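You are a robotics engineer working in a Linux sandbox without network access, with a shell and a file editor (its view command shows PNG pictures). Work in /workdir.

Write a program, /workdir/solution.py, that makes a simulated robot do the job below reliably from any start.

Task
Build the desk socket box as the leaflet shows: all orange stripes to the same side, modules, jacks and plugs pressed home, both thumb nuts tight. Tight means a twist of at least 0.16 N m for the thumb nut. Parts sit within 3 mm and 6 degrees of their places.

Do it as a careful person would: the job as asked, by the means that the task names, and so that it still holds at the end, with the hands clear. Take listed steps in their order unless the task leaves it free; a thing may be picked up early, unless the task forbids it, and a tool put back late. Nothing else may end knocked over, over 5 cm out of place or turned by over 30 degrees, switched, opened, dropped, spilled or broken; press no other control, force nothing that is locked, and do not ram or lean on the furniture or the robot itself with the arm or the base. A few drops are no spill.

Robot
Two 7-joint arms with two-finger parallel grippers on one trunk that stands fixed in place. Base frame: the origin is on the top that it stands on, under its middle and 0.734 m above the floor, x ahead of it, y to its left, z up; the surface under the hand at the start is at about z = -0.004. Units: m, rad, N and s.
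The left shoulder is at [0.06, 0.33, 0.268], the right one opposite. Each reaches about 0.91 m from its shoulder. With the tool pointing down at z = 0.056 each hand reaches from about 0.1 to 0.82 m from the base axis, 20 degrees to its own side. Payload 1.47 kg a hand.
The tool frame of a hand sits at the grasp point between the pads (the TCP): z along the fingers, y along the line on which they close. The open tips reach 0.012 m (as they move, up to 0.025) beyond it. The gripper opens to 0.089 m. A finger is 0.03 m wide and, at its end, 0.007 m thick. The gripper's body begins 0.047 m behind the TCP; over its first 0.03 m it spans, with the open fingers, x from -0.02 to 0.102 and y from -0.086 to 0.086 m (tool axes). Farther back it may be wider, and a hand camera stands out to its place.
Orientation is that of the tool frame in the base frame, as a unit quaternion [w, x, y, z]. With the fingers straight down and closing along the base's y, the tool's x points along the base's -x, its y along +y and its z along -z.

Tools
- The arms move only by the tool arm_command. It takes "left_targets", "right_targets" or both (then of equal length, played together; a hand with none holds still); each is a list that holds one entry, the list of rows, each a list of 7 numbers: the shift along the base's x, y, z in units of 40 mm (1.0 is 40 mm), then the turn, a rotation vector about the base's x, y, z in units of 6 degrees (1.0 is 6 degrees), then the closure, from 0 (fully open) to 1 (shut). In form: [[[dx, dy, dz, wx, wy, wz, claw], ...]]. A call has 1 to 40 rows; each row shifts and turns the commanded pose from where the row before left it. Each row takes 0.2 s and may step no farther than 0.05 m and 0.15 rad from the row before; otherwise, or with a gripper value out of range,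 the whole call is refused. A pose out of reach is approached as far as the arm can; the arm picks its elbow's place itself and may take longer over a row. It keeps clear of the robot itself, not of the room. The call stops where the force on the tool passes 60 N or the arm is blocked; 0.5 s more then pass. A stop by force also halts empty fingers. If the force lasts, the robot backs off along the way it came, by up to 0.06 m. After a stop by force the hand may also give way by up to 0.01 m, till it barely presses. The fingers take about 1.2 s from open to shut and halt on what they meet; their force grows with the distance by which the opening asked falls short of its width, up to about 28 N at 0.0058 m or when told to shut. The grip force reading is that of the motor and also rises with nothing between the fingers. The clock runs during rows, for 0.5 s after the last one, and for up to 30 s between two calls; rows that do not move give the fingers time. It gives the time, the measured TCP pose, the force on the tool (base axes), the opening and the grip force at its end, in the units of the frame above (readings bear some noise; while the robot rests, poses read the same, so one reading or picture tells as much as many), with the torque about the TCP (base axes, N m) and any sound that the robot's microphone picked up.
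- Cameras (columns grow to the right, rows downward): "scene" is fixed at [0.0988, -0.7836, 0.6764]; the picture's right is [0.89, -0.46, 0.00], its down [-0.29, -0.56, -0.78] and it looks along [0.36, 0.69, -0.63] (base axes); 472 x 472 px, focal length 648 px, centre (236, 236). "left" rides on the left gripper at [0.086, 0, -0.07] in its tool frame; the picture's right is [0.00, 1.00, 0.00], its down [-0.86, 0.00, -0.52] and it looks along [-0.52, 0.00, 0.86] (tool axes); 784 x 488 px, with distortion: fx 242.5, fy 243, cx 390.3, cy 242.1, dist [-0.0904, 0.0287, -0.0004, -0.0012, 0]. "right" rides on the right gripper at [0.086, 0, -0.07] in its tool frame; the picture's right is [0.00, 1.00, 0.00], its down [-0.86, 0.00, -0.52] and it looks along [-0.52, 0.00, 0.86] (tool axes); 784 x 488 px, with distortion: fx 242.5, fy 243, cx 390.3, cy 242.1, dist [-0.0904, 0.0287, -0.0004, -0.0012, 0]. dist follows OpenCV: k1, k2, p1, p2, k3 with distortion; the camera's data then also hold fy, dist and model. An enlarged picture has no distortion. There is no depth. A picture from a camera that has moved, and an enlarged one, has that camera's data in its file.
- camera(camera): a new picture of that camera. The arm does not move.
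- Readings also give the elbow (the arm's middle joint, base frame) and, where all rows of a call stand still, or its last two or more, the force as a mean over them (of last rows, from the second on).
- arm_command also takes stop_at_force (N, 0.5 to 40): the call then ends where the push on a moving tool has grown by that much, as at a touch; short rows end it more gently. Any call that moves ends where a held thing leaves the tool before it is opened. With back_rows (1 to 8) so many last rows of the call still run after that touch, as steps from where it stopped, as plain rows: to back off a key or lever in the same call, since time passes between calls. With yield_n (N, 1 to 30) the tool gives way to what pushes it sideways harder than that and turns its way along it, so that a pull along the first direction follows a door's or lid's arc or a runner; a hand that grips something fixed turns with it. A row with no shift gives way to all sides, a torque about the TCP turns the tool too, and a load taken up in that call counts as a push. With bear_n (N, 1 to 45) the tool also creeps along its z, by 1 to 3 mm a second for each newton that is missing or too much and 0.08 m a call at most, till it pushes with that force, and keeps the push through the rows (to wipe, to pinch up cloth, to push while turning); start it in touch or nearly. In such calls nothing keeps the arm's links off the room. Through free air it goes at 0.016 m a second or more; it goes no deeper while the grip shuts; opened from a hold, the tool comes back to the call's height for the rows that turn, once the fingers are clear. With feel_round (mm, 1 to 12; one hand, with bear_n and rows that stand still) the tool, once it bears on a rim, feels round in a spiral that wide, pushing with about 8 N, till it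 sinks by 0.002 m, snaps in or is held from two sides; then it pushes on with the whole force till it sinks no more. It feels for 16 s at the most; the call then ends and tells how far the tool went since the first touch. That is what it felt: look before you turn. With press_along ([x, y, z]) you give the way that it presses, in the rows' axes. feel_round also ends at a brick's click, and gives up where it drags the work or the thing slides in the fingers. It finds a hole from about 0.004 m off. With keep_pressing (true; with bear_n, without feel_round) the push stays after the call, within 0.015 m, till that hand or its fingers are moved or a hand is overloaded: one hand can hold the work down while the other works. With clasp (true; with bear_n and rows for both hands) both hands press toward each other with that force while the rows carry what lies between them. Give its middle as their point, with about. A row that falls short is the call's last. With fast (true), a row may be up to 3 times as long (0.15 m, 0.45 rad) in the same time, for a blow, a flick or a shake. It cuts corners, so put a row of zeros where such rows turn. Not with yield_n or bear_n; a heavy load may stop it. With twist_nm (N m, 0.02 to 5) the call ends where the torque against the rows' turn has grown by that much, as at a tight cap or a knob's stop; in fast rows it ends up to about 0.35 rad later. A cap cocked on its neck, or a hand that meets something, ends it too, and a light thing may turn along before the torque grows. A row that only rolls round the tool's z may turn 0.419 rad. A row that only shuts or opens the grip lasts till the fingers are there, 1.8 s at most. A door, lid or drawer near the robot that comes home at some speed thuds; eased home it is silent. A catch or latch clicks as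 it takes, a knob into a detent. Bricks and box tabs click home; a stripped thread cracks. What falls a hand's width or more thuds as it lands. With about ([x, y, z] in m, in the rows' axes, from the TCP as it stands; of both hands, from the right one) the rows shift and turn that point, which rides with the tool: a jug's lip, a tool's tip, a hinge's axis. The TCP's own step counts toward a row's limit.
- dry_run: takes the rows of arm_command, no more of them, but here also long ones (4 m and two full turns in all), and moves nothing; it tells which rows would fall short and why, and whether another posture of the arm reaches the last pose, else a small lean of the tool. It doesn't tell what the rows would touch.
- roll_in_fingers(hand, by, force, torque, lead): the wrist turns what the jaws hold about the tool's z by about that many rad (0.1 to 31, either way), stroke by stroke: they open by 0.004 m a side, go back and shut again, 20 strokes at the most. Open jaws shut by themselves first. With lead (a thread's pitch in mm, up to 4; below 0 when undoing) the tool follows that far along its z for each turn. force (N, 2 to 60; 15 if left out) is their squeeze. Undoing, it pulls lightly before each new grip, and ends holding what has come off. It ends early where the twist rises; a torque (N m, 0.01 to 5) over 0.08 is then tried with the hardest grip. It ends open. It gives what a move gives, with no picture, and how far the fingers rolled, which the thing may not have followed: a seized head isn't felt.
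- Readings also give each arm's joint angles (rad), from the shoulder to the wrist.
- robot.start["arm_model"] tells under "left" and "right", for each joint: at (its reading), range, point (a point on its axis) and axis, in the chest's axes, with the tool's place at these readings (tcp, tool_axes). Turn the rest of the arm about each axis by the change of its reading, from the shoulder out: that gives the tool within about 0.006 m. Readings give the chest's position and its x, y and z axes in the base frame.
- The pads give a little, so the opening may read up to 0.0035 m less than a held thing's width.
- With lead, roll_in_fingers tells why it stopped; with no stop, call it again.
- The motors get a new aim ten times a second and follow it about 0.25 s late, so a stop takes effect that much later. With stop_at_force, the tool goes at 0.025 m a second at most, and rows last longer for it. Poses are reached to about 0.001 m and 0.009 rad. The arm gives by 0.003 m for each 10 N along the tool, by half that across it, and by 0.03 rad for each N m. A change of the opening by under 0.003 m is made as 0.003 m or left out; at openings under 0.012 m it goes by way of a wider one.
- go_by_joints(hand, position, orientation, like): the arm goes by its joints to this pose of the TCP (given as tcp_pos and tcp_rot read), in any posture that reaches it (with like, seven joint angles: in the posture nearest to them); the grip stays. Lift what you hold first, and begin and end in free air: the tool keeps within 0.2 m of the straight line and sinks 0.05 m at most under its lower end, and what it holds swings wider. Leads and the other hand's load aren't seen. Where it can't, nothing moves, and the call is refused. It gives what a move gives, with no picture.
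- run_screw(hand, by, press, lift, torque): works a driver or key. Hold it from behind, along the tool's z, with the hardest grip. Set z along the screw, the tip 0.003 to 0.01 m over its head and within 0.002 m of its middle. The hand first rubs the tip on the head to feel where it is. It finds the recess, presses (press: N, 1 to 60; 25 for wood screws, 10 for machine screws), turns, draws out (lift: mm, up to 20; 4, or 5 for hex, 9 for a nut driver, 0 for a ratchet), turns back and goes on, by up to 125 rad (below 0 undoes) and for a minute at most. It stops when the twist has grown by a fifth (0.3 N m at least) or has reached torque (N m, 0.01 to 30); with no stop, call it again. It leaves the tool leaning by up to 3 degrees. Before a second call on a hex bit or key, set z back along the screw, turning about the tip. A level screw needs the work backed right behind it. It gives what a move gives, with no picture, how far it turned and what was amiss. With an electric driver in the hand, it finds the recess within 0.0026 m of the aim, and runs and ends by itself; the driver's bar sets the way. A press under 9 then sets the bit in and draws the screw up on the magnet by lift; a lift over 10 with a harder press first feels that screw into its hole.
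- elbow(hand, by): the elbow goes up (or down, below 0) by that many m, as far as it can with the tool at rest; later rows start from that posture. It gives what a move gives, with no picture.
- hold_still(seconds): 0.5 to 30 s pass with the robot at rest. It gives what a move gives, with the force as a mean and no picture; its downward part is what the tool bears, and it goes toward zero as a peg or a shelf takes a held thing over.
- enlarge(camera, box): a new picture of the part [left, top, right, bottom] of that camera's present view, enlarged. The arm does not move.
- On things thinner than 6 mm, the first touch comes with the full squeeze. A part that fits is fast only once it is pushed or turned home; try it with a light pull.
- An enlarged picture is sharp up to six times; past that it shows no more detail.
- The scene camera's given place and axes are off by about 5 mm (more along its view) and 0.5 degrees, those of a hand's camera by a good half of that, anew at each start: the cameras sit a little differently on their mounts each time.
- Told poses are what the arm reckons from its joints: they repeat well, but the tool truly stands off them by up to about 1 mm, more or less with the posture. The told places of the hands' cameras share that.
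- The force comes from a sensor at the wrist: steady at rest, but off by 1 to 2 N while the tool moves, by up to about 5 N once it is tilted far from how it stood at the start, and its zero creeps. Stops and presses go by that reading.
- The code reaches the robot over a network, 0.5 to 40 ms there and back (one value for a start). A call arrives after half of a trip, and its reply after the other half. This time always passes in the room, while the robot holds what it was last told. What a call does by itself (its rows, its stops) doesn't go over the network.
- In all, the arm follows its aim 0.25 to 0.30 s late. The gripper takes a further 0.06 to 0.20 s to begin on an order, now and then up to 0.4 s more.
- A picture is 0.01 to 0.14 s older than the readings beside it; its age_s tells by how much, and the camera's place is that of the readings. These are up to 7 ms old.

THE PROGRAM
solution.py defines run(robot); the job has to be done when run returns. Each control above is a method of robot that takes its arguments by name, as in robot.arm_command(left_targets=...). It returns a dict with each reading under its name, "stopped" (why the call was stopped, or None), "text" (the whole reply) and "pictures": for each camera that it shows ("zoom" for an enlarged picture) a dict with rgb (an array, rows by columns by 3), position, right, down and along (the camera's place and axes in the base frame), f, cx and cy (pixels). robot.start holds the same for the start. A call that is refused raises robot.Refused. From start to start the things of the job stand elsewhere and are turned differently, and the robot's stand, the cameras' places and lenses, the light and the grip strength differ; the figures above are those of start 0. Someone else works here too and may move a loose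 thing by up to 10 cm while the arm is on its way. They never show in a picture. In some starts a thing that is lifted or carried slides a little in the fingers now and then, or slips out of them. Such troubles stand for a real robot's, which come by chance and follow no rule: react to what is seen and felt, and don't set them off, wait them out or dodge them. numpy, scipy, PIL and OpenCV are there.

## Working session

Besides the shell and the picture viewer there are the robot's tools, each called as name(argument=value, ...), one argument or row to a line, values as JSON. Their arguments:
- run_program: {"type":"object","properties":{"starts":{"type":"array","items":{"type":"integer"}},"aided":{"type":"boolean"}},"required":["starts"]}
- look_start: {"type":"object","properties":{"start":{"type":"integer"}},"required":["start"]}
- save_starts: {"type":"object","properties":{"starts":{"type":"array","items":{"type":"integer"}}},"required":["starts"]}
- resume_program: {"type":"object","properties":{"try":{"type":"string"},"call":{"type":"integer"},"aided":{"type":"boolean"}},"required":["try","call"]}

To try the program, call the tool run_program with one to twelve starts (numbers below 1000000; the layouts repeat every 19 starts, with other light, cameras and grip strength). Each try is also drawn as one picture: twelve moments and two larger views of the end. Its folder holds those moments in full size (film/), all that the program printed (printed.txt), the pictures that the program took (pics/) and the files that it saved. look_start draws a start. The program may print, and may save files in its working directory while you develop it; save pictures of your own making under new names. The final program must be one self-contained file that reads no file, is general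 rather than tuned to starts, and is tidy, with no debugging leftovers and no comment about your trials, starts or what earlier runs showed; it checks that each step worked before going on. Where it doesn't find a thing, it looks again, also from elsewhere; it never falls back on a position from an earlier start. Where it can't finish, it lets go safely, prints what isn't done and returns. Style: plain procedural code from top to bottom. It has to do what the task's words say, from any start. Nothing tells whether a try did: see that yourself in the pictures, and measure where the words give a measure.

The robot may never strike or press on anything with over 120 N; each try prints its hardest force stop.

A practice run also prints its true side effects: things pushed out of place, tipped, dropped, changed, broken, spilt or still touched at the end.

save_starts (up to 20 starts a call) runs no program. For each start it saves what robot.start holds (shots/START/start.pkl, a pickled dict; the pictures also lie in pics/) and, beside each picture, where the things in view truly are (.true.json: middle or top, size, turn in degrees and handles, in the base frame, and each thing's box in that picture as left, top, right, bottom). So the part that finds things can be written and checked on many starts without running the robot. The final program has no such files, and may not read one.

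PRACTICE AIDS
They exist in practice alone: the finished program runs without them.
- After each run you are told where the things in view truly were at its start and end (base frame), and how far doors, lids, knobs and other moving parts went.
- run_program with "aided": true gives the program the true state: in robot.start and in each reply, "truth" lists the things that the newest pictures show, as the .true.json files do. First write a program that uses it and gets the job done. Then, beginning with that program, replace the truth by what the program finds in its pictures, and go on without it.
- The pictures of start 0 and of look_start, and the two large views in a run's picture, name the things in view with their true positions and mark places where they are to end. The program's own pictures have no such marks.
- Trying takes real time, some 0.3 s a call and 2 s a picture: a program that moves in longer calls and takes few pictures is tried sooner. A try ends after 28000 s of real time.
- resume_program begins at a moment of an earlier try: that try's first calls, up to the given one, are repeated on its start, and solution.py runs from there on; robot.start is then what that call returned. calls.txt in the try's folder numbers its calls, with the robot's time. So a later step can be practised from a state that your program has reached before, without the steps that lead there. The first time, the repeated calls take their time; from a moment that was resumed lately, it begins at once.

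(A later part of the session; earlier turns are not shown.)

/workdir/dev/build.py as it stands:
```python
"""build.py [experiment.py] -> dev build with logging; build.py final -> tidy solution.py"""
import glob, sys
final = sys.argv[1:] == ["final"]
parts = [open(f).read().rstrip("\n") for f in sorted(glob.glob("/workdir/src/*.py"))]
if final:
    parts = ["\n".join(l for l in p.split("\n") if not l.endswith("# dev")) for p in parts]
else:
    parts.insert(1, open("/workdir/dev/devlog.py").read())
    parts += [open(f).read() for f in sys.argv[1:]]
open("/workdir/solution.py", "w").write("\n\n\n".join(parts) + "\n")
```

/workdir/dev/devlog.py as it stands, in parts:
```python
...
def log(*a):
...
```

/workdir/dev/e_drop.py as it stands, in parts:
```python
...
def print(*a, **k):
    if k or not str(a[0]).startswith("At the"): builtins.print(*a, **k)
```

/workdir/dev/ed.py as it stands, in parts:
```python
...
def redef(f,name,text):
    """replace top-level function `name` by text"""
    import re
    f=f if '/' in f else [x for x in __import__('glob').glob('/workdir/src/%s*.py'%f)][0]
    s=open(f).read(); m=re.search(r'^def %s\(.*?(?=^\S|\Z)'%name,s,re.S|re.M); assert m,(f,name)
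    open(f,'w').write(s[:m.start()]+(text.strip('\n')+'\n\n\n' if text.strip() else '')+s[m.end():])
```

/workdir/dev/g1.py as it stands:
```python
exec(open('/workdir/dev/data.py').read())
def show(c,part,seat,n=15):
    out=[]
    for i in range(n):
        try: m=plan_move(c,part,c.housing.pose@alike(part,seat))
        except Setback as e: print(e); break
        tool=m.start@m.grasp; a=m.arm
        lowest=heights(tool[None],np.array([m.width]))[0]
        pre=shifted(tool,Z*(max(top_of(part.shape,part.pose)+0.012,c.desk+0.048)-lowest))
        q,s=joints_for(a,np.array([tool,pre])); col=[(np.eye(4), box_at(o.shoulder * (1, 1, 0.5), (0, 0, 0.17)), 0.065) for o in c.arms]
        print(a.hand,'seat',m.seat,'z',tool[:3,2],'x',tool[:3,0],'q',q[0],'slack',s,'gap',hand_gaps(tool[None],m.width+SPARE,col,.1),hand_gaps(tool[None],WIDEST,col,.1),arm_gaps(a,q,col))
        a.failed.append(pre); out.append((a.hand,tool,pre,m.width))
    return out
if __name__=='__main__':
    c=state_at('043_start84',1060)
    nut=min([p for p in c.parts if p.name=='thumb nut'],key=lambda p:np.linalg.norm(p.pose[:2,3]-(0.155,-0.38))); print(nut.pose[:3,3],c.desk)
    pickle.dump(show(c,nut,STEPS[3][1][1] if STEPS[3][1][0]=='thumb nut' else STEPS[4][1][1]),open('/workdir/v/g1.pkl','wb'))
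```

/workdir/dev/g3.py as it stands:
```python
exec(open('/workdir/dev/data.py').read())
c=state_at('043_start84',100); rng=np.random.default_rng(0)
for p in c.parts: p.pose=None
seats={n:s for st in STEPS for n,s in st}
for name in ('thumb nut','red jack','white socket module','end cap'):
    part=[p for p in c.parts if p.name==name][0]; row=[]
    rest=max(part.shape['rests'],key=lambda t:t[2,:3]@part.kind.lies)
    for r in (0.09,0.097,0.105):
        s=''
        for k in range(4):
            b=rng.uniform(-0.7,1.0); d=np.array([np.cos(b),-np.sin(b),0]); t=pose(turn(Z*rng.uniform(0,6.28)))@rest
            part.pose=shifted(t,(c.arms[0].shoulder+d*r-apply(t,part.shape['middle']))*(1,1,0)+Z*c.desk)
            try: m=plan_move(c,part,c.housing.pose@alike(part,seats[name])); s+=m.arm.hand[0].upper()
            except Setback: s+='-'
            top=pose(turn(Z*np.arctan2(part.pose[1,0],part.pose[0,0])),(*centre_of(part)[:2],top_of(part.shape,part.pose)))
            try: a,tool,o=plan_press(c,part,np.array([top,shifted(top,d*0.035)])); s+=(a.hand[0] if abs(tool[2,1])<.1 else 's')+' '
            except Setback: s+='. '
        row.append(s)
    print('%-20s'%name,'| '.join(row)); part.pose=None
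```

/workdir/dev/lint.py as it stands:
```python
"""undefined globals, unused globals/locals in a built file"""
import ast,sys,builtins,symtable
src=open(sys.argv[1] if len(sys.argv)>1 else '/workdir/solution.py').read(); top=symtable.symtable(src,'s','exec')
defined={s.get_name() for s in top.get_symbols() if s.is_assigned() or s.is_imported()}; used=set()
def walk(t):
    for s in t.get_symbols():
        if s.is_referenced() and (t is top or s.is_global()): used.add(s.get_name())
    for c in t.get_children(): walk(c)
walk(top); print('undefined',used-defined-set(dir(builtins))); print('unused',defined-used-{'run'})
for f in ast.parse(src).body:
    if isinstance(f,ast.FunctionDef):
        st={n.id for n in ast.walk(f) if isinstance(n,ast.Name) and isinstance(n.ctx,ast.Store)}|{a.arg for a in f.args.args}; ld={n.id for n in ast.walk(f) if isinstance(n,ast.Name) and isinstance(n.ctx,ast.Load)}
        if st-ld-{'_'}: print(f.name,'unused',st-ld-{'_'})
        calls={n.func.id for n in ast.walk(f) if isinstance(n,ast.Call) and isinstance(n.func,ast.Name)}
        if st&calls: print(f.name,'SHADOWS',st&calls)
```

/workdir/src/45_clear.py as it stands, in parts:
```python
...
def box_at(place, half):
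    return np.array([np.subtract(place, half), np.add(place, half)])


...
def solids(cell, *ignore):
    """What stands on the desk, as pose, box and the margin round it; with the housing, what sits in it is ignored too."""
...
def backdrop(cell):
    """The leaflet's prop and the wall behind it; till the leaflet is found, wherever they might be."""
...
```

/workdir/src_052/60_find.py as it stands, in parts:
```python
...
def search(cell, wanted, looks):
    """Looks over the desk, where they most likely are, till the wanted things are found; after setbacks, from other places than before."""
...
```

```bash
cd /workdir; for d in runs/054_*; do echo == $d; grep -E "SETBACK|OK |AT |NOW|dragged|refused|out of reach" $d/log.txt | sed 's/  */ /g' | cut -c1-170; done
```

```text
== runs/054_start154
 97.3 OK aside thumb nut 0.114
 130.6 AT thumb nut 0.1201
 130.6 OK near thumb nut
 148.4 dragged thumb nut [ 0.018 -0.03 0. ] [ 21.416 -27.289 -0.486] [0.1 0.1 0.8]
 150.0 OK drag thumb nut
 150.0 NOW 0.1343
 179.4 OK aside thumb nut
 189.0 SETBACK near red jack the red jack isn't what it seemed 
 232.4 AT red jack 0.1065
 232.4 OK near red jack
 244.4 >> left hand out of reach, approached as far as the arm can: row 1 (row 1: the arm would meet the robot's body; short by 0.03 m and 0.0 rad)
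 244.4 SETBACK drag red jack the left arm didn't arrive: None 
 263.2 dragged red jack [ 0.034 -0.009 0. ] [38.833 -9.639 -8.613] [0.7 0.1 0.2]
 264.7 SETBACK drag red jack the red jack isn't where it was 
 287.1 dragged red jack [ 0.034 -0.009 0. ] [39.377 -8.401 -9.31 ] [0.7 0.1 0.1]
 288.6 SETBACK drag red jack the red jack isn't where it was 
 309.5 dragged red jack [ 0.034 -0.009 0. ] [39.786 -9.036 -9.535] [0.6 0.3 0.2]
 311.0 SETBACK drag red jack the red jack isn't where it was 
 311.0 NOW 0.1103
 341.8 OK aside red jack
 370.1 AT white socket module 0.1096
 370.1 OK near white socket module
 378.2 >> right hand out of reach, approached as far as the arm can: row 1 (row 1: the arm would meet the robot's body; short by 0.006 m and 0.0 rad)
 387.8 dragged white socket module [0.018 0.03 0. ] [22.207 28.816 -0.624] [ 0.7 -0.3 0.2]
 389.4 OK drag white socket module
 389.4 NOW 0.1261
 419.3 OK aside white socket module
== runs/054_start155
 168.7 OK aside white socket module 0.133
 214.1 >> left hand out of reach, approached as far as the arm can: row 1 (row 1: the arm would meet the robot's body; short by 0.027 m and 0.0 rad)
 214.1 SETBACK near thumb nut the left arm didn't arrive: None 
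 261.4 SETBACK near thumb nut the thumb nut needs another grasp 
 328.7 AT thumb nut 0.1101
 328.7 OK near thumb nut
 379.2 dragged thumb nut [-0.025 0.025 0. ] [-24.552 32.909 -9.381] [2.1 0.3 5.6]
 380.9 SETBACK drag thumb nut the thumb nut isn't where it was 
 408.4 dragged thumb nut [0.03 0.017 0. ] [30.4 23.861 -8.956] [ 0.7 1.8 -0.9]
 410.0 SETBACK drag thumb nut the thumb nut isn't where it was 
 430.3 dragged thumb nut [0.03 0.017 0. ] [31.715 23.363 -9.944] [ 1.1 1.6 -1.1]
 431.9 SETBACK drag thumb nut the thumb nut isn't where it was 
 453.6 dragged thumb nut [0.03 0.017 0. ] [ 33.127 24.611 -10.632] [ 0.6 1.7 -0.9]
 455.2 SETBACK drag thumb nut the thumb nut isn't where it was 
 455.2 NOW 0.109
 481.7 OK aside thumb nut
 504.1 >> right hand out of reach, approached as far as the arm can: row 2 (row 2: the arm would meet the robot's body; short by 0.027 m and 0.0 rad)
 504.1 SETBACK near red jack the right arm didn't arrive: None 
 540.2 AT red jack 0.1102
 540.2 OK near red jack
 558.8 dragged red jack [0.03 0.017 0. ] [33.385 24.833 -8.74 ] [ 0.8 1.9 -0.9]
 560.3 SETBACK drag red jack the red jack isn't where it was 
 581.3 dragged red jack [0.025 0.025 0. ] [ 26.179 31.025 -11.238] [ 0.6 1.7 -0.7]
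 582.9 SETBACK drag red jack the red jack isn't where it was 
 602.6 dragged red jack [0.025 0.025 0. ] [ 28.124 30.409 -10.909] [ 0.7 1.9 -1. ]
 604.2 SETBACK drag red jack the red jack isn't where it was 
 626.0 dragged red jack [0.025 0.025 0. ] [26.838 30.832 -0.958] [ 0.6 1.9 -0.1]
 627.6 OK drag red jack
 627.6 NOW 0.1476
 656.8 OK aside red jack
 658.4 SETBACK near white socket module no spot 
 690.2 AT white socket module 0.1195
 690.2 OK near white socket module
 708.8 dragged white socket module [0.025 0.025 0. ] [29.746 24.618 -0.535] [-0.6 -1.5 3.8]
 710.3 OK drag white socket module
 710.3 NOW 0.1356
 741.3 OK aside white socket module
== runs/054_start16
 109.4 OK aside yellow jack 0.110
 130.9 AT thumb nut 0.1003
 130.9 OK near thumb nut
 133.9 refused right from [ 0.23 -0.363 0.133] [-0.157 -0.548 -0.094 2.801 0.005 1.316 0.119] to [ 0.168 -0.332 0.105] [ 0.019 -0.536 0. 2.921 -0.02 1.368 1.547] Refused:
 137.4 refused right from [ 0.201 -0.344 0.118] [-0.08 -0.541 -0.033 2.861 -0.003 1.34 0.829] to [ 0.168 -0.332 0.105] [ 0.019 -0.536 0. 2.921 -0.02 1.368 1.547] Refused:
 138.5 refused right from [ 0.184 -0.337 0.111] [-0.047 -0.539 0. 2.892 -0.005 1.351 1.18 ] to [ 0.168 -0.332 0.105] [ 0.019 -0.536 0. 2.921 -0.02 1.368 1.547] Refused: i
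 140.0 SETBACK drag thumb nut the right arm didn't arrive: None 
 145.0 refused right from [ 0.232 -0.331 0.133] [-0.007 -0.538 0. 2.798 0. 1.321 -0.002] to [ 0.168 -0.332 0.106] [ 0.018 -0.535 0. 2.919 -0.018 1.368 -1.593] Refused: it
 148.1 refused right from [ 0.2 -0.331 0.118] [ 0.017 -0.539 -0.01 2.859 -0.014 1.346 -0.796] to [ 0.168 -0.332 0.106] [ 0.018 -0.535 0. 2.919 -0.018 1.368 -1.593] Refuse
 149.3 refused right from [ 0.184 -0.331 0.112] [ 0.033 -0.543 -0.021 2.89 -0.021 1.36 -1.187] to [ 0.168 -0.332 0.106] [ 0.018 -0.535 0. 2.919 -0.018 1.368 -1.593] Refus
 152.0 >> right hand out of reach, approached as far as the arm can: row 1 (row 1: the arm would meet the robot's body; short by 0.028 m and 0.035 rad)
 152.0 SETBACK drag thumb nut the right arm didn't arrive: None 
 171.4 dragged thumb nut [0.035 0. 0. ] [38.58 -2.829 -2.788] [0.1 0.2 0.9]
 173.0 OK drag thumb nut
 173.0 NOW 0.1226
 197.0 OK aside thumb nut
 224.3 AT red jack 0.0993
 224.3 OK near red jack
 226.9 refused left from [0.23 0.312 0.136] [ 0.187 -0.564 0.005 2.805 -0.066 1.333 -0.124] to [0.168 0.339 0.124] [-0.08 -0.589 0. 2.89 -0.003 1.452 -1.574] Refused: it 
 231.0 refused left from [0.199 0.33 0.129] [ 0.066 -0.581 -0.01 2.85 -0.038 1.391 -0.841] to [0.168 0.339 0.124] [-0.08 -0.589 0. 2.89 -0.003 1.452 -1.574] Refused: it f
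 232.1 refused left from [0.183 0.336 0.126] [ 0.01 -0.583 -0.024 2.869 -0.028 1.424 -1.201] to [0.168 0.339 0.124] [-0.08 -0.589 0. 2.89 -0.003 1.452 -1.574] Refused: it
 234.8 >> left hand out of reach, approached as far as the arm can: row 1 (row 1: the arm would meet the robot's body; short by 0.017 m and 0.0 rad)
 234.8 SETBACK drag red jack the left arm didn't arrive: None 
 253.4 dragged red jack [ 0.03 -0.018 0. ] [ 36.881 -19. -6.64 ] [ 0.7 -0.1 0.2]
 254.9 SETBACK drag red jack the red jack isn't where it was 
 274.7 dragged red jack [ 0.034 -0.009 0. ] [ 41.365 -10.117 -7.695] [0.4 0.1 0.2]
 276.2 SETBACK drag red jack the red jack isn't where it was 
 294.5 dragged red jack [ 0.034 -0.009 0. ] [40.387 -9.422 -7.14 ] [ 0.4 0.3 -0.3]
 296.1 SETBACK drag red jack the red jack isn't where it was 
 296.1 NOW 0.0988
 323.9 OK aside red jack
 356.2 AT white socket module 0.1045
 356.2 OK near white socket module
 358.8 refused right from [ 0.238 -0.337 0.142] [-0.035 -0.529 0.01 2.765 -0.007 1.347 -0.024] to [ 0.173 -0.34 0.109] [-0.072 -0.519 0. 2.897 -0.009 1.374 -1.581] Refuse
 363.0 refused right from [ 0.206 -0.339 0.124] [-0.038 -0.525 -0.009 2.831 -0.012 1.363 -0.798] to [ 0.173 -0.34 0.109] [-0.072 -0.519 0. 2.897 -0.009 1.374 -1.581] Refu
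 364.2 refused right from [ 0.19 -0.339 0.116] [-0.058 -0.525 0.003 2.866 -0.007 1.368 -1.19 ] to [ 0.173 -0.34 0.109] [-0.072 -0.519 0. 2.897 -0.009 1.374 -1.581] Refuse
 364.2 SETBACK drag white socket module the right arm didn't arrive: None 
 368.2 refused right from [ 0.237 -0.338 0.142] [-0.03 -0.538 0.005 2.768 -0.014 1.346 -0.021] to [ 0.173 -0.34 0.124] [-0.073 -0.564 0. 2.876 -0.009 1.44 1.559] Refused:
 372.5 refused right from [ 0.205 -0.34 0.132] [-0.065 -0.555 0.016 2.826 -0.005 1.393 0.766] to [ 0.173 -0.34 0.124] [-0.073 -0.564 0. 2.876 -0.009 1.44 1.559] Refused: 
 373.7 refused right from [ 0.189 -0.34 0.127] [-0.084 -0.555 0.026 2.85 0. 1.415 1.157] to [ 0.173 -0.34 0.124] [-0.073 -0.564 0. 2.876 -0.009 1.44 1.559] Refused: it fo
 373.7 SETBACK drag white socket module the right arm didn't arrive: None 
 377.5 refused right from [ 0.238 -0.338 0.141] [-0.021 -0.532 -0.007 2.766 -0.014 1.346 -0.017] to [ 0.172 -0.344 0.109] [-0.374 -0.554 0. 2.921 0.12 1.376 -1.424] Refus
 381.6 refused right from [ 0.203 -0.346 0.124] [-0.185 -0.545 -0.019 2.845 0.049 1.361 -0.719] to [ 0.172 -0.344 0.109] [-0.374 -0.554 0. 2.921 0.12 1.376 -1.424] Refuse
 382.8 refused right from [ 0.187 -0.347 0.116] [-0.283 -0.55 -0.007 2.883 0.089 1.368 -1.072] to [ 0.172 -0.344 0.109] [-0.374 -0.554 0. 2.921 0.12 1.376 -1.424] Refused
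 382.8 SETBACK drag white socket module the right arm didn't arrive: None 
 386.3 refused right from [ 0.233 -0.313 0.141] [ 0.183 -0.565 0.005 2.789 -0.066 1.347 -0.136] to [ 0.172 -0.335 0.109] [ 0.232 -0.565 0. 2.929 -0.137 1.377 1.403] Refus
 390.1 refused right from [ 0.203 -0.323 0.124] [ 0.197 -0.571 0.017 2.861 -0.098 1.361 0.63 ] to [ 0.172 -0.335 0.109] [ 0.232 -0.565 0. 2.929 -0.137 1.377 1.403] Refuse
 391.3 refused right from [ 0.188 -0.329 0.116] [ 0.197 -0.567 0.028 2.896 -0.11 1.367 1.007] to [ 0.172 -0.335 0.109] [ 0.232 -0.565 0. 2.929 -0.137 1.377 1.403] Refused
 391.3 SETBACK drag white socket module the right arm didn't arrive: None 
 391.3 NOW 0.1047
 416.7 OK aside white socket module
== runs/054_start160
 182.0 OK aside thumb nut 0.105
 220.7 SETBACK near thumb nut the thumb nut needs another grasp 
 276.7 >> right hand out of reach, approached as far as the arm can: row 1 (row 1: the arm would meet the robot's body; short by 0.022 m and 0.0 rad)
 276.7 SETBACK near thumb nut the right arm didn't arrive: None 
 278.3 refused right from [ 0.163 -0.288 0.162] [ 0.283 -0.661 0.01 2.815 0.045 1.6 0.059] to [ 0.226 -0.072 0.109] [ 0.884 -0.239 0. 2.648 0.238 0.904 -2.428] Refused: i
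 324.1 SETBACK near thumb nut the right arm didn't arrive: stopped in row 16 (right hand): the force on the tool changed by as much as was asked; the commanded pose now l
 325.8 SETBACK near thumb nut found no clear way for the right arm 
 344.5 SETBACK near red jack there is no room to put the red jack down 
 376.9 >> right hand out of reach, approached as far as the arm can: row 1 (row 1: the arm would meet the robot's body; short by 0.02 m and 0.0 rad)
 376.9 SETBACK near red jack the right arm didn't arrive: None 
 408.8 AT red jack 0.1005
 408.8 OK near red jack
 412.2 refused right from [ 0.234 -0.342 0.133] [ 0.028 -0.529 -0.063 2.791 -0.052 1.318 0.005] to [ 0.167 -0.34 0.11 ] [-0.052 -0.553 0. 2.915 -0.022 1.39 -1.597] Refuse
 416.3 refused right from [ 0.201 -0.341 0.12 ] [-0.014 -0.536 -0.026 2.852 -0.037 1.353 -0.798] to [ 0.167 -0.34 0.11 ] [-0.052 -0.553 0. 2.915 -0.022 1.39 -1.597] Refus
 417.6 refused right from [ 0.183 -0.341 0.114] [-0.012 -0.541 -0.037 2.883 -0.038 1.372 -1.187] to [ 0.167 -0.34 0.11 ] [-0.052 -0.553 0. 2.915 -0.022 1.39 -1.597] Refus
 419.0 SETBACK drag red jack the right arm didn't arrive: None 
 423.3 refused right from [ 0.229 -0.316 0.133] [ 0.175 -0.562 0.002 2.815 -0.073 1.321 -0.141] to [ 0.166 -0.345 0.11 ] [-0.362 -0.579 0. 2.933 0.102 1.393 -1.444] Refus
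 426.3 refused right from [ 0.196 -0.339 0.119] [-0.082 -0.576 -0.014 2.876 0.012 1.356 -0.789] to [ 0.166 -0.345 0.11 ] [-0.362 -0.579 0. 2.933 0.102 1.393 -1.444] Refus
 427.5 refused right from [ 0.18 -0.344 0.114] [-0.202 -0.586 -0.028 2.909 0.049 1.374 -1.105] to [ 0.166 -0.345 0.11 ] [-0.362 -0.579 0. 2.933 0.102 1.393 -1.444] Refuse
 427.5 SETBACK drag red jack the right arm didn't arrive: None 
 431.8 refused right from [ 0.23 -0.317 0.133] [ 0.169 -0.555 0. 2.808 -0.07 1.325 -0.141] to [ 0.167 -0.341 0.11 ] [-0.053 -0.553 0. 2.916 -0.022 1.389 1.544] Refused: i
 435.0 refused right from [ 0.198 -0.332 0.12 ] [ 0.054 -0.557 0.002 2.864 -0.044 1.356 0.702] to [ 0.167 -0.341 0.11 ] [-0.053 -0.553 0. 2.916 -0.022 1.389 1.544] Refuse
 436.2 refused right from [ 0.182 -0.338 0.115] [-0.016 -0.557 0.014 2.892 -0.024 1.374 1.112] to [ 0.167 -0.341 0.11 ] [-0.053 -0.553 0. 2.916 -0.022 1.389 1.544] Refuse
 436.2 SETBACK drag red jack the right arm didn't arrive: None 
 440.9 refused right from [ 0.229 -0.317 0.132] [ 0.175 -0.559 0.003 2.815 -0.073 1.318 -0.136] to [ 0.166 -0.345 0.11 ] [-0.363 -0.577 0. 2.932 0.103 1.391 1.698] Refuse
 444.1 refused right from [ 0.196 -0.339 0.119] [-0.11 -0.571 0.017 2.876 0.023 1.353 0.773] to [ 0.166 -0.345 0.11 ] [-0.363 -0.577 0. 2.932 0.103 1.391 1.698] Refused: 
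 445.4 refused right from [ 0.18 -0.344 0.114] [-0.241 -0.578 0.016 2.906 0.065 1.372 1.237] to [ 0.166 -0.345 0.11 ] [-0.363 -0.577 0. 2.932 0.103 1.391 1.698] Refused: 
 445.4 SETBACK drag red jack the right arm didn't arrive: None 
 445.4 NOW 0.0988
 469.4 OK aside red jack
 497.9 AT white socket module 0.1052
 497.9 OK near white socket module
 500.6 refused right from [ 0.241 -0.342 0.14 ] [-0.049 -0.517 0.007 2.761 -0.016 1.335 -0.042] to [ 0.174 -0.341 0.108] [-0.08 -0.514 0. 2.898 -0.009 1.368 -1.582] Refus
 504.0 refused right from [ 0.208 -0.342 0.122] [-0.051 -0.518 -0.014 2.833 -0.017 1.349 -0.81 ] to [ 0.174 -0.341 0.108] [-0.08 -0.514 0. 2.898 -0.009 1.368 -1.582] Refu
 505.2 refused right from [ 0.19 -0.341 0.114] [-0.065 -0.513 -0.007 2.866 -0.01 1.358 -1.196] to [ 0.174 -0.341 0.108] [-0.08 -0.514 0. 2.898 -0.009 1.368 -1.582] Refuse
 506.6 SETBACK drag white socket module the right arm didn't arrive: None 
 512.0 refused right from [ 0.239 -0.342 0.14 ] [-0.042 -0.529 -0.005 2.768 -0.019 1.337 -0.033] to [ 0.173 -0.341 0.108] [-0.08 -0.514 0. 2.898 -0.009 1.369 1.56 ] Refus
 514.9 refused right from [ 0.206 -0.342 0.122] [-0.072 -0.524 0.007 2.836 -0.009 1.353 0.761] to [ 0.173 -0.341 0.108] [-0.08 -0.514 0. 2.898 -0.009 1.369 1.56 ] Refused
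 516.1 refused right from [ 0.19 -0.342 0.114] [-0.091 -0.515 0.017 2.866 -0.003 1.36 1.154] to [ 0.173 -0.341 0.108] [-0.08 -0.514 0. 2.898 -0.009 1.369 1.56 ] Refused: 
 516.1 SETBACK drag white socket module the right arm didn't arrive: None 
 520.7 refused right from [ 0.239 -0.343 0.141] [-0.042 -0.534 -0.003 2.768 -0.023 1.339 -0.028] to [ 0.172 -0.346 0.108] [-0.383 -0.548 0. 2.92 0.12 1.371 -1.426] Refuse
 523.5 refused right from [ 0.203 -0.35 0.123] [-0.194 -0.545 -0.019 2.847 0.042 1.354 -0.717] to [ 0.172 -0.346 0.108] [-0.383 -0.548 0. 2.92 0.12 1.371 -1.426] Refused:
 524.7 refused right from [ 0.187 -0.348 0.115] [-0.286 -0.55 -0.009 2.887 0.084 1.361 -1.07 ] to [ 0.172 -0.346 0.108] [-0.383 -0.548 0. 2.92 0.12 1.371 -1.426] Refused:
 524.7 SETBACK drag white socket module the right arm didn't arrive: None 
 529.0 refused right from [ 0.235 -0.317 0.14 ] [ 0.166 -0.55 0.003 2.784 -0.077 1.342 -0.145] to [ 0.173 -0.337 0.108] [ 0.223 -0.559 0. 2.928 -0.14 1.372 1.401] Refused
 532.1 refused right from [ 0.204 -0.326 0.122] [ 0.161 -0.557 0.04 2.859 -0.093 1.353 0.614] to [ 0.173 -0.337 0.108] [ 0.223 -0.559 0. 2.928 -0.14 1.372 1.401] Refused:
 533.3 refused right from [ 0.189 -0.331 0.115] [ 0.173 -0.564 0.04 2.896 -0.106 1.361 0.995] to [ 0.173 -0.337 0.108] [ 0.223 -0.559 0. 2.928 -0.14 1.372 1.401] Refused:
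 533.3 SETBACK drag white socket module the right arm didn't arrive: None 
 533.3 NOW 0.1056
 557.6 OK aside white socket module
```

```bash
cd /workdir && python3 - <<'E'
exec(open('/workdir/dev/ed.py').read())
import re
s=open('src_052/80_handle.py').read()
redef('80','press_poses',re.search(r'^def press_poses\(.*?(?=^\S|\Z)',s,re.S|re.M)[0])
redef('45','obstacles','''
def obstacles(cell, *ignore):
    """What the arms have to keep off, with the room that the robot keeps free round their columns."""
    guards = [(np.eye(4), box_at(arm.shoulder * (1, 1, 0.4), (0, 0, 0.15)), 0.084) for arm in cell.arms]
    return solids(cell, *ignore) + guards + backdrop(cell)
''')
E
diff -r src src_052; python3 dev/g1.py; sed -i "s/(0.09,0.097,0.105)/(0.1,0.105,0.112)/" dev/g3.py; OMP_NUM_THREADS=1 OPENBLAS_NUM_THREADS=1 python3 dev/g3.py
```

```text
diff -r src/45_clear.py src_052/45_clear.py
66,68c66
<     """What the arms have to keep off, with the room that the robot keeps free round their columns."""
<     guards = [(np.eye(4), box_at(arm.shoulder * (1, 1, 0.4), (0, 0, 0.15)), 0.084) for arm in cell.arms]
<     return solids(cell, *ignore) + guards + backdrop(cell)
---
>     return solids(cell, *ignore) + backdrop(cell)
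diff -r src/55_look.py src_052/55_look.py
79c79
<     """What it costs to try poses like those at which the arm has failed; the very same are ruled out."""
---
>     """What it costs to try poses like those at which the arm has failed."""
82,87c82
<     return sum(np.where(distance < 0.4, np.inf, 4 * np.exp(-distance ** 2)) for distance in apart)
< 
< 
< def forget_failures(cell):
<     for arm in cell.arms:
<         arm.failed.clear()
---
>     return sum(4 * np.exp(-distance ** 2) for distance in apart)
diff -r src/87_room.py src_052/87_room.py
49d48
<     forget_failures(cell)
diff -r src/90_job.py src_052/90_job.py
115c115,116
<             forget_failures(cell)
---
>             for arm in cell.arms:
>                 arm.failed.clear()
[ 0.152 -0.378 -0.002] -0.0021602140550533045
right seat None z [-0.514  0.384 -0.767] x [ 0.616 -0.457 -0.642] q [-0.575 -0.099  0.     2.893  0.051  1.043  0.023] slack [0.266 0.282] gap [0.021] [0.034] [0.05  0.049]
right seat None z [-0.399  0.299 -0.867] x [ 0.696 -0.517 -0.499] q [-0.563 -0.328  0.     3.042  0.049  0.949  0.036] slack [0.117 0.15 ] gap [0.021] [0.032] [0.005 0.006]
right seat None z [-0.568  0.067 -0.821] x [ 0.815 -0.094 -0.572] q [-0.284 -0.203  0.     2.966 -0.113  0.983 -0.075] slack [0.193 0.217] gap [0.02] [0.027] [0.029 0.028]
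found no way to carry the thumb nut
thumb nut            L. L. L. L. | Ll Ll Ll Ll | Ll Ll Ll Ll 
red jack             -. L. -. L. | Ll Ll Ll Ll | Ll Ll Ll Ll 
white socket module  L. L. L. L. | Ll Ll Ll Ll | Ll Ll Ll Ll 
end cap              L. L. L. L. | Ll Ll Ll Ll | Ll Ll Ll Ll 
```

```bash
cd /workdir && python3 dev/build.py dev/e_run.py
```

```text
(no output)
```

run_program(
  starts=[164,155,160,154],
)

```text
start 164: the program ran to its end; ended at 1748 s after 1026 calls; force stops 3, the hardest at 60 N; side effects: none; picture: runs/055_start164/film.png
truly, at the start (base frame, m): socket housing middle [0.285, -0.006, 0.025], turned -73.0 degrees; end cap middle [0.351, -0.249, 0.018], turned 34.0 degrees; end cap middle [0.385, -0.374, 0.018], turned -139.0 degrees; switch module middle [0.411, 0.367, 0.016], turned 142.0 degrees; socket module middle [0.167, 0.517, 0.014], turned 53.0 degrees; socket module middle [0.187, 0.262, 0.014], turned -63.0 degrees; charging module middle [0.103, -0.022, 0.014], turned 158.0 degrees; data module middle [0.333, 0.356, 0.014], turned 39.0 degrees; phone module middle [0.397, 0.489, 0.014], turned -167.0 degrees; network jack middle [0.139, 0.147, 0.007], turned 124.0 degrees; network jack middle [0.347, 0.144, 0.007], turned 8.0 degrees; network jack middle [0.187, -0.082, 0.007], turned -86.0 degrees; network jack middle [0.266, 0.219, 0.007], turned -101.0 degrees; tablet charger middle [0.178, 0.013, 0.011], turned 97.0 degrees; power adaptor middle [0.483, -0.192, 0.013], turned 179.0 degrees; stick light middle [0.467, -0.333, 0.037], turned -75.0 degrees
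truly, at the end (base frame, m): socket housing middle [0.28, -0.008, 0.025], turned -74.0 degrees; end cap middle [0.235, 0.153, 0.024], turned 106.0 degrees; end cap middle [0.324, -0.168, 0.024], turned -74.0 degrees; switch module middle [0.248, 0.107, 0.038], turned -74.0 degrees; socket module middle [0.26, 0.061, 0.037], turned -74.0 degrees; socket module middle [0.273, 0.015, 0.037], turned -74.0 degrees; charging module middle [0.286, -0.031, 0.037], turned -75.0 degrees; data module middle [0.299, -0.078, 0.037], turned -74.0 degrees; phone module middle [0.312, -0.124, 0.037], turned -74.0 degrees; network jack middle [0.298, -0.067, 0.05], turned -74.0 degrees; network jack middle [0.304, -0.087, 0.05], turned -74.0 degrees; network jack middle [0.311, -0.113, 0.05], turned 105.0 degrees; network jack middle [0.317, -0.133, 0.05], turned 105.0 degrees; tablet charger middle [0.262, 0.062, 0.064], turned -74.0 degrees; power adaptor middle [0.275, 0.016, 0.068], turned 106.0 degrees; stick light middle [0.294, -0.029, 0.066], turned -74.0 degrees
At the green jack: the right arm didn't arrive: stopped in row 8 (right hand): the force on the tool changed by as much as was asked; the commanded pose now lies on the row's line, as far along as the tool got
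At the green jack: a pose is out of the right arm's reach
The socket box is built.

start 155: the program ran to its end; ended at 1747 s after 1051 calls; force stops 0; side effects: none; picture: runs/055_start155/film.png
truly, at the start (base frame, m): socket housing middle [0.325, 0.111, 0.021], turned -103.0 degrees; end cap middle [0.09, -0.016, 0.014], turned -25.0 degrees; end cap middle [0.288, -0.308, 0.014], turned -79.0 degrees; switch module middle [0.357, 0.688, 0.012], turned 175.0 degrees; socket module middle [0.185, 0.373, 0.01], turned 103.0 degrees; socket module middle [0.453, 0.357, 0.01], turned 134.0 degrees; charging module middle [0.433, 0.138, 0.01], turned 126.0 degrees; data module middle [0.29, 0.613, 0.01], turned -120.0 degrees; phone module middle [0.227, 0.248, 0.01], turned 132.0 degrees; network jack middle [0.401, 0.431, 0.002], turned -14.0 degrees; network jack middle [0.29, 0.465, 0.002], turned -28.0 degrees; network jack middle [0.428, -0.18, 0.002], turned -179.0 degrees; network jack middle [0.483, 0.202, 0.002], turned 155.0 degrees; tablet charger middle [0.214, -0.254, 0.007], turned -3.0 degrees; power adaptor middle [0.133, -0.168, 0.009], turned -155.0 degrees; stick light middle [0.347, -0.208, 0.033], turned -106.0 degrees
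truly, at the end (base frame, m): socket housing middle [0.325, 0.112, 0.021], turned -104.0 degrees; end cap middle [0.286, -0.049, 0.02], turned -103.0 degrees; end cap middle [0.365, 0.274, 0.02], turned 76.0 degrees; switch module middle [0.354, 0.229, 0.034], turned -104.0 degrees; socket module middle [0.342, 0.182, 0.032], turned -104.0 degrees; socket module middle [0.331, 0.136, 0.032], turned -104.0 degrees; charging module middle [0.32, 0.089, 0.032], turned -104.0 degrees; data module middle [0.309, 0.042, 0.032], turned -103.0 degrees; phone module middle [0.297, -0.004, 0.032], turned -104.0 degrees; network jack middle [0.313, 0.052, 0.045], turned 76.0 degrees; network jack middle [0.308, 0.032, 0.045], turned 77.0 degrees; network jack middle [0.302, 0.006, 0.045], turned -104.0 degrees; network jack middle [0.297, -0.015, 0.045], turned 76.0 degrees; tablet charger middle [0.344, 0.182, 0.06], turned -104.0 degrees; power adaptor middle [0.333, 0.135, 0.064], turned -104.0 degrees; stick light middle [0.328, 0.087, 0.062], turned 77.0 degrees
At the green jack: the green jack slipped out of the fingers
At the end cap: found no way to press the end cap
At the end cap: found no clear way for the right arm
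At the end cap: the end cap needs another grasp
At the charger: something lies where the charger was to be put down
At the charger: the charger isn't where it was
The socket box is built.

start 160: the program ran to its end; ended at 1790 s after 1052 calls; force stops 0; side effects: none; picture: runs/055_start160/film.png
truly, at the start (base frame, m): socket housing middle [0.305, -0.117, 0.025], turned -79.0 degrees; end cap middle [0.237, -0.334, 0.018], turned 51.0 degrees; end cap middle [0.642, -0.427, 0.018], turned 9.0 degrees; switch module middle [0.238, 0.125, 0.015], turned -78.0 degrees; socket module middle [0.463, 0.16, 0.014], turned -100.0 degrees; socket module middle [0.185, 0.235, 0.014], turned 28.0 degrees; charging module middle [0.457, 0.306, 0.014], turned -62.0 degrees; data module middle [0.347, 0.348, 0.014], turned -148.0 degrees; phone module middle [0.134, 0.05, 0.014], turned 7.0 degrees; network jack middle [0.415, -0.013, 0.006], turned 133.0 degrees; network jack middle [0.343, 0.102, 0.006], turned -54.0 degrees; network jack middle [0.315, 0.201, 0.006], turned 0.0 degrees; network jack middle [0.402, -0.215, 0.006], turned 144.0 degrees; tablet charger middle [0.339, -0.43, 0.011], turned 175.0 degrees; power adaptor middle [0.403, -0.567, 0.013], turned 80.0 degrees; stick light middle [0.493, -0.488, 0.036], turned -80.0 degrees
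truly, at the end (base frame, m): socket housing middle [0.303, -0.12, 0.025], turned -80.0 degrees; end cap middle [0.274, 0.044, 0.024], turned 101.0 degrees; end cap middle [0.333, -0.284, 0.024], turned -80.0 degrees; switch module middle [0.282, -0.002, 0.037], turned -80.0 degrees; socket module middle [0.29, -0.049, 0.036], turned -80.0 degrees; socket module middle [0.299, -0.096, 0.036], turned -80.0 degrees; charging module middle [0.308, -0.144, 0.036], turned -80.0 degrees; data module middle [0.316, -0.191, 0.036], turned -80.0 degrees; phone module middle [0.325, -0.238, 0.036], turned -80.0 degrees; network jack middle [0.316, -0.18, 0.049], turned 100.0 degrees; network jack middle [0.32, -0.201, 0.049], turned 100.0 degrees; network jack middle [0.325, -0.227, 0.049], turned 100.0 degrees; network jack middle [0.329, -0.248, 0.049], turned -80.0 degrees; tablet charger middle [0.292, -0.049, 0.063], turned -80.0 degrees; power adaptor middle [0.301, -0.096, 0.067], turned -80.0 degrees; stick light middle [0.315, -0.142, 0.066], turned 100.0 degrees
At the end cap: can't find the end cap
At the end cap: the end cap slipped out of the fingers
The socket box is built.

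start 154: the program ran to its end; ended at 1520 s after 927 calls; force stops 0; side effects: none; picture: runs/055_start154/film.png
truly, at the start (base frame, m): socket housing middle [0.328, -0.137, 0.018], turned -91.0 degrees; end cap middle [0.352, -0.448, 0.011], turned 10.0 degrees; end cap middle [0.238, -0.452, 0.011], turned 74.0 degrees; switch module middle [0.582, 0.188, 0.009], turned 153.0 degrees; socket module middle [0.425, -0.214, 0.007], turned -104.0 degrees; socket module middle [0.38, 0.114, 0.007], turned 114.0 degrees; charging module middle [0.159, 0.193, 0.007], turned -56.0 degrees; data module middle [0.192, 0.06, 0.007], turned -180.0 degrees; phone module middle [0.271, 0.273, 0.007], turned -134.0 degrees; network jack middle [0.38, 0.191, 0.0], turned -111.0 degrees; network jack middle [0.294, 0.183, 0.0], turned -156.0 degrees; network jack middle [0.434, 0.05, 0.0], turned -127.0 degrees; network jack middle [0.399, -0.016, 0.0], turned -90.0 degrees; tablet charger middle [0.448, -0.073, 0.004], turned -80.0 degrees; power adaptor middle [0.187, -0.164, 0.006], turned 113.0 degrees; stick light middle [0.503, -0.487, 0.03], turned -66.0 degrees
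truly, at the end (base frame, m): socket housing middle [0.326, -0.134, 0.018], turned -92.0 degrees; end cap middle [0.334, 0.032, 0.017], turned 87.0 degrees; end cap middle [0.32, -0.301, 0.017], turned -93.0 degrees; switch module middle [0.331, -0.014, 0.031], turned -92.0 degrees; socket module middle [0.329, -0.062, 0.029], turned -92.0 degrees; socket module middle [0.327, -0.11, 0.029], turned -92.0 degrees; charging module middle [0.326, -0.158, 0.029], turned -92.0 degrees; data module middle [0.324, -0.206, 0.029], turned -92.0 degrees; phone module middle [0.322, -0.254, 0.029], turned -92.0 degrees; network jack middle [0.326, -0.196, 0.042], turned -92.0 degrees; network jack middle [0.325, -0.217, 0.042], turned 87.0 degrees; network jack middle [0.324, -0.244, 0.042], turned 88.0 degrees; network jack middle [0.323, -0.265, 0.042], turned -93.0 degrees; tablet charger middle [0.331, -0.062, 0.057], turned 88.0 degrees; power adaptor middle [0.329, -0.11, 0.061], turned -92.0 degrees; stick light middle [0.333, -0.158, 0.059], turned -92.0 degrees
The socket box is built.
```

```bash
cd /workdir; grep -n "SETBACK" runs/055_start155/log.txt runs/055_start164/log.txt | cut -c1-150; grep -B2 -A1 "passed its limit" runs/055_start164/log.txt | sed 's/  */ /g' | cut -c1-130; for d in runs/055_*; do echo $d $(grep -c refused $d/log.txt) $(grep -c "out of reach" $d/log.txt); done
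```

```text
runs/055_start155/log.txt:492: 530.6 SETBACK the green jack slipped out of the fingers 
runs/055_start155/log.txt:701: 806.4 SETBACK found no way to press the end cap 
runs/055_start155/log.txt:764: 891.0 SETBACK found no clear way for the right arm 
runs/055_start155/log.txt:779: 902.5 SETBACK the end cap needs another grasp 
runs/055_start155/log.txt:1023:1509.2 SETBACK something lies where the charger was to be put down 
runs/055_start155/log.txt:1038:1531.8 SETBACK the charger isn't where it was 
runs/055_start164/log.txt:608: 626.5 SETBACK the right arm didn't arrive: stopped in row 8 (right hand): the force on the tool changed by as much as w
runs/055_start164/log.txt:623: 645.1 SETBACK a pose is out of the right arm's reach 
 727.5 pressed [-0.5 -0.1 -7.3] [-2.6 -2.1 21. ] 0.0 [ -2.83 -2.188 -13.5 ] 3.5531
 728.9 pressed [-0.3 -0.7 -8. ] [-2.1 -1.6 26. ] 0.0 [ -3.423 -3.218 -18. ] 4.6971
 729.9 >> heard: snap | stopped in row 3 (right hand): the force on the tool passed its limit at 60 N (the readings are from after
 729.9 pressed [ -0.5 -1.2 -11.6] [-0.7 -0.7 1.8] 0.0 [ -4.867 -4.797 -22.5 ] 6.8333
--
 832.8 pressed [-0.1 0.4 -7. ] [-2.2 2.7 18.7] 0.0 [ -1.363 2.531 -13.5 ] 2.8726
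 834.1 pressed [-0.4 0.3 -7.8] [-2.1 3.3 24.7] 0.0 [ -1.318 2.607 -18. ] 2.916
 835.9 >> heard: snap | stopped in row 4 (left hand): the force on the tool passed its limit at 60 N (the readings are from after 
 835.9 pressed [ -1. 1.5 -11.6] [-0.6 0.6 2.1] 0.0 [ -2.772 4.334 -22.5 ] 5.1409
--
 909.9 pressed [-0.5 0.3 -7.1] [-2.1 2.2 17.3] 0.0 [ -1.633 2.598 -13.5 ] 3.0655
 911.2 pressed [-0.5 0.1 -7.5] [-2.2 2.1 21.9] 0.0 [ -1.728 2.78 -18. ] 3.271
 912.9 >> heard: snap | stopped in row 4 (left hand): the force on the tool passed its limit at 60 N (the readings are from after 
 912.9 pressed [ -1. 1.3 -11.6] [-0.2 0.7 1.6] 0.0 [ -2.722 4.363 -22.5 ] 5.1382
runs/055_start154 2 0
runs/055_start155 1 0
runs/055_start160 2 0
runs/055_start164 5 0
```

```bash
cd /workdir; dev/T 055_start155 785 905 150 | head -50; echo; dev/T 055_start164 615 660 170
```

```text
789.6 >> stopped in row 9 TOUCH
789.6 press touch [-0.18 0.28 5.18] [-0.2 -0.3 1.]
791.0 pressed [-0.1 0. -0.1] [-1.2 -1.5 8.6] 0.0 [0. 0. 0.] 0.0
792.3 pressed [-0.1 -0.2 -1.4] [-2.1 -2.7 15.4] 0.0 [-0.64 -0.86 -4.5] 1.07
793.7 >> heard: snap
793.7 pressed [-0.5 -0.5 -5.5] [1. 0.5 12.1] 0.0 [-1.69 -2.32 -9.] 2.87
795.1 pressed [-0.4 -0.4 -6.1] [-2.4 -1.8 22.2] 0.0 [-3.19 -4.19 -13.5] 5.27
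798.0 >> stopped in row 6 TOUCH
798.0 press touch [0.51 1.08 -0.51] [-0.5 -0.5 0.8]
801.6 ===== end cap
801.6 plan end cap inf direct inf here inf there 0.27
806.4 closest 0.30 0.41 {p101,102}
806.4 inspect end cap -> end cap 0.52 0.52 0.52 [-14.64 1.55 25.76] [-60.93 85.71 -89.04]
806.4 SETBACK found no way to press the end cap
810.2 ===== end cap
810.2 plan end cap 3.22 direct 4.26 here 0.72 there 0.27
816.3 closest 0.84 -0.80 {p103,104}
816.3 inspect end cap -> end cap 0.83 0.83 0.83 [0.04 -0.00 0.01] [0.00 0.09 -0.04]
823.2 gripped end cap 35.1 of 35.1 off [-0.18 -0.13 -0.27] [-0.07 0.15 -0.08] [0.1 0.6 -0.3] 28.1
824.6 weight end cap 0.4
824.6 load end cap 0.77 [0.28 -0.09 0.18] [0.01 0.06 0.02] or 0.8 [0.35 -0.27 0.13] 0.31 {p105}
831.4 load end cap 0.82 [0.03 -0.1 0.01] [-0.03 0.06 0.10] or 0.81 [0.06 -0.13 -0.01] 0.10 {p106}
838.1 >> stopped in row 16 TOUCH {p107}
838.1 put down end cap -0.58 [-0.9 -0.2 0.8]
841.5 plan end cap 0.37 direct 0.37 here 0.10 there 0.27
854.3 closest 0.91 -0.87 {p108,109}
854.3 inspect end cap -> end cap 0.91 0.91 0.91 [-0.16 0.01 0.13] [-0. 0.49 -0.00]
862.0 gripped end cap 66.0 of 65.8 off [0.22 -0.42 0.58] [-0.33 0.06 0.14] [-0.3 -0.3 0.4] 28.1
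863.4 weight end cap 0.0
863.4 load end cap 0.86 [-0.11 -0.00 0.21] [0.21 -0.05 -0.02] or 0.91 [-0.3 0.00 0.36] 0.21 {p110}
866.9 load end cap 0.90 [-0.04 0.00 0.05] [0.02 0.00 -0.00] or 0.92 [-0.12 0.01 0.12] 0.02 {p111}
866.9 seat seen 0.86 [0.5 0.3 0.12] 0.07 {p112}
869.0 lined up [0.24 -0.44 52.21] [0.12 -0.26 0.05] lean 0.16
872.6 >> stopped in row 15 TOUCH
872.6 inserted [1.26 -0.20 39.86] [-0.4 -0.3 0.4]
874.1 >> stopped in row 5 TOUCH
874.1 pushed [1.26 -0.20 39.86] [-0.2 -0.6 0.4]
879.0 >> the left tool went since the first touch: [-0.00, -0.00, -0.04] | stopped in row 3: it sank and bears again, or is held from two sides
879.0 felt [0.83 -0.25 -0.40] [-0.5 0. 0.1]
885.0 ===== end cap
885.0 plan end cap 3.95 direct 9.37 here 0.77 there 0.11
891.0 SETBACK found no clear way for the right arm
892.1 ===== end cap
892.1 plan end cap 4.12 direct 9.37 here 0.80 there 0.11
902.5 closest 0.57 -0.11 {p113,114}
902.5 inspect end cap -> end cap 0.91 0.91 0.91 [13.88 -7.70 -25.56] [-37.68 -82.10 -0.27]
902.5 SETBACK the end cap needs another grasp

622.9 closest 0.91 -0.39 {p75,76}
622.9 inspect green jack -> green jack 0.91 0.91 0.91 [-0.01 -0.17 -0.43] [0.54 0.03 0.33]
626.5 >> stopped in row 8 TOUCH
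626.5 SETBACK the right arm didn't arrive: stopped in row 8 TOUCH
629.1 ===== green jack
629.1 plan green jack 6.95 direct 9.12 here 0.49 there 0.65
638.3 closest 0.84 -0.80 {p77,78}
638.3 inspect green jack -> green jack 0.83 0.83 0.83 [0.20 -0.00 0.12] [0.00 0.00 0.14]
643.8 gripped green jack 19.2 of 19.0 off [-0.55 -0.51 1.29] [-0.03 0.41 0.34] [-0.1 -0.5 0.1] 28.0
645.1 weight green jack 0.0
645.1 load green jack 0.67 [-0.14 -0. -0.21] [-0.01 -0.13 -0.00] or 0.81 [0.84 0.26 -1.35] 0.27 {p79}
645.1 SETBACK a pose is out of the right arm's reach
653.5 load green jack 0.70 [0.06 0.00 0.03] [-0.02 -0.21 -0.00] or 0.83 [-4.56 0.03 8.72] 11.25 {p80}
658.2 >> stopped in row 15 TOUCH {p81}
658.2 put down green jack -0.29 [0.1 -0.8 0.1]
```

```bash
cd /workdir && grep -h "hardest press\|stops so far" -r runs/*/log.txt runs/*/printed.txt 2>/dev/null | sed 's/^ *[0-9.]* *//' | cut -c1-260 | sed 's/[0-9.]\+/N/g' | sort | uniq -c | sort -rn | head -6; grep -h "hardest press" -r runs/*/log.txt | grep -i snap | cut -c1-260 | head -12; python3 - <<'E'
import glob,re
for f in sorted(glob.glob('runs/0*/log.txt')):
    L=open(f).read().split('\n'); part=''
    for i,l in enumerate(L):
        if '=====' in l: part=l.split('=====')[1]
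        if 'passed its limit' in l and int(re.search(r'limit at (\d+)',l)[1])>62: print(f[5:-8],part,re.search(r'limit at (\d+)',l)[1],'snap' in l,re.sub(r'\s+',' ',L[i-1])[:95])
E
```

```text
    690 >> hardest press of base, trunk or arm so far: N N
     88 >> stops so far: N, the hardest at N N
     19 >> hardest press of base, trunk or arm so far: N N | stopped in row N (right hand): the force on the tool changed by as much as was asked; the commanded pose now lies on the row's line, as far along as the tool got
     15 >> hardest press of base, trunk or arm so far: N N | stopped in row N (left hand): the force on the tool changed by as much as was asked; the commanded pose now lies on the row's line, as far along as the tool got
      7 >> stops so far: N, the hardest at N N | stopped (left hand): the force on the tool passed its limit at N N (the readings are from after the stop); the commanded pose is now the measured one
      4 >> heard: snap | hardest press of base, trunk or arm so far: N N
 701.3   >> heard: snap | hardest press of base, trunk or arm so far: 61 N
 785.3   >> heard: snap | hardest press of base, trunk or arm so far: 61 N
 892.2   >> heard: snap | hardest press of base, trunk or arm so far: 61 N
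 991.7   >> the left tool went since the first touch: [0.0, 0.0006, -0.0132] | heard: snap | hardest press of base, trunk or arm so far: 61 N | stopped in row 3 (left hand): it sank and bears again, or is held from two sides; the commanded pose is now the meas
1614.6   >> heard: snap | hardest press of base, trunk or arm so far: 61 N | stopped in row 4 (left hand): the force on the tool passed its limit at 60 N (the readings are from after the stop); the commanded pose is now the measured one
1730.8   >> heard: snap | hardest press of base, trunk or arm so far: 61 N
013_start15  72 False  147.9 travel right 3 level 0.3 planned [-1.081 -0.475 0. 2.285 -0. 1.332 1.537] off 0.0152
013_start15  72 False  150.1 >> stops so far: 1, the hardest at 72 N | stopped (left hand): the force on the tool pas
013_start16  93 False  63.8 search ['data module', 'yellow jack', 'stick light'] [ 0.498 -0.555 0.014]
013_start16  93 False  67.1 >> stops so far: 1, the hardest at 93 N | stopped (left hand): the force on the tool pass
013_start16  78 False  68.2 the left arm didn't arrive: stopped (left hand): the force on the tool passed its limit a
013_start16  78 False  69.3 >> stops so far: 3, the hardest at 93 N | stopped (left hand): the force on the tool pass
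013_start16  74 False  69.3 search ['data module', 'yellow jack', 'stick light'] [ 0.469 -0.195 0.014]
013_start16  74 False  70.5 >> stops so far: 4, the hardest at 93 N | stopped (left hand): the force on the tool pass
013_start16  150 False  103.8 travel right 3 level 0.3 planned [-1.081 -0.474 0. 2.284 -0. 1.331 -2.128] off 0.055
013_start16  150 False  105.4 >> stops so far: 5, the hardest at 150 N | stopped (left hand): the force on the tool pa
013_start16  81 False  105.4 the left arm didn't arrive: stopped (left hand): the force on the tool passed its limit 
013_start16  81 False  107.0 >> stops so far: 6, the hardest at 150 N | stopped (left hand): the force on the tool pa
013_start16  87 False  107.0 the left arm didn't arrive: stopped (left hand): the force on the tool passed its limit 
013_start16  87 False  108.3 >> stops so far: 7, the hardest at 150 N | stopped in row 4 (left hand): the force on th
031_start28  red jack 87 True  799.0 pressed [-0.4 0.5 -2. ] [-1.1 -2.3 27.8] 0.0 [ -5.479 -4.18 -13.5 ] 6.7542
031_start37  purple jack 64 False  908.1 press touch [ 0.921 0.464 15.914] [ 0.3 -0.4 0.5]
034_start54  purple jack 68 True  637.1 pressed [-0.7 1.2 -1.8] [-1.1 3.3 26.6] 0.0 [ -4.438 6.282 -22.5 ] 7.6475
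037_start64  red jack 82 True  749.5 pressed [ 0.8 1.3 -2.7] [-0.4 5. 41.6] 0.0 [ -5.243 11.046 -31.5 ] 12.2266
```

```bash
cd /workdir && cp -r src src_056 && python3 dev/build.py final && python3 dev/lint.py; grep -nE "truth|# dev|open\(|imwrite|DROP|FORCED" solution.py; md5sum solution.py
```

```text
undefined set()
unused {'jack_shape', 'on_stud'}
305cc5331f6d10cba5f21133550a28af  solution.py
```

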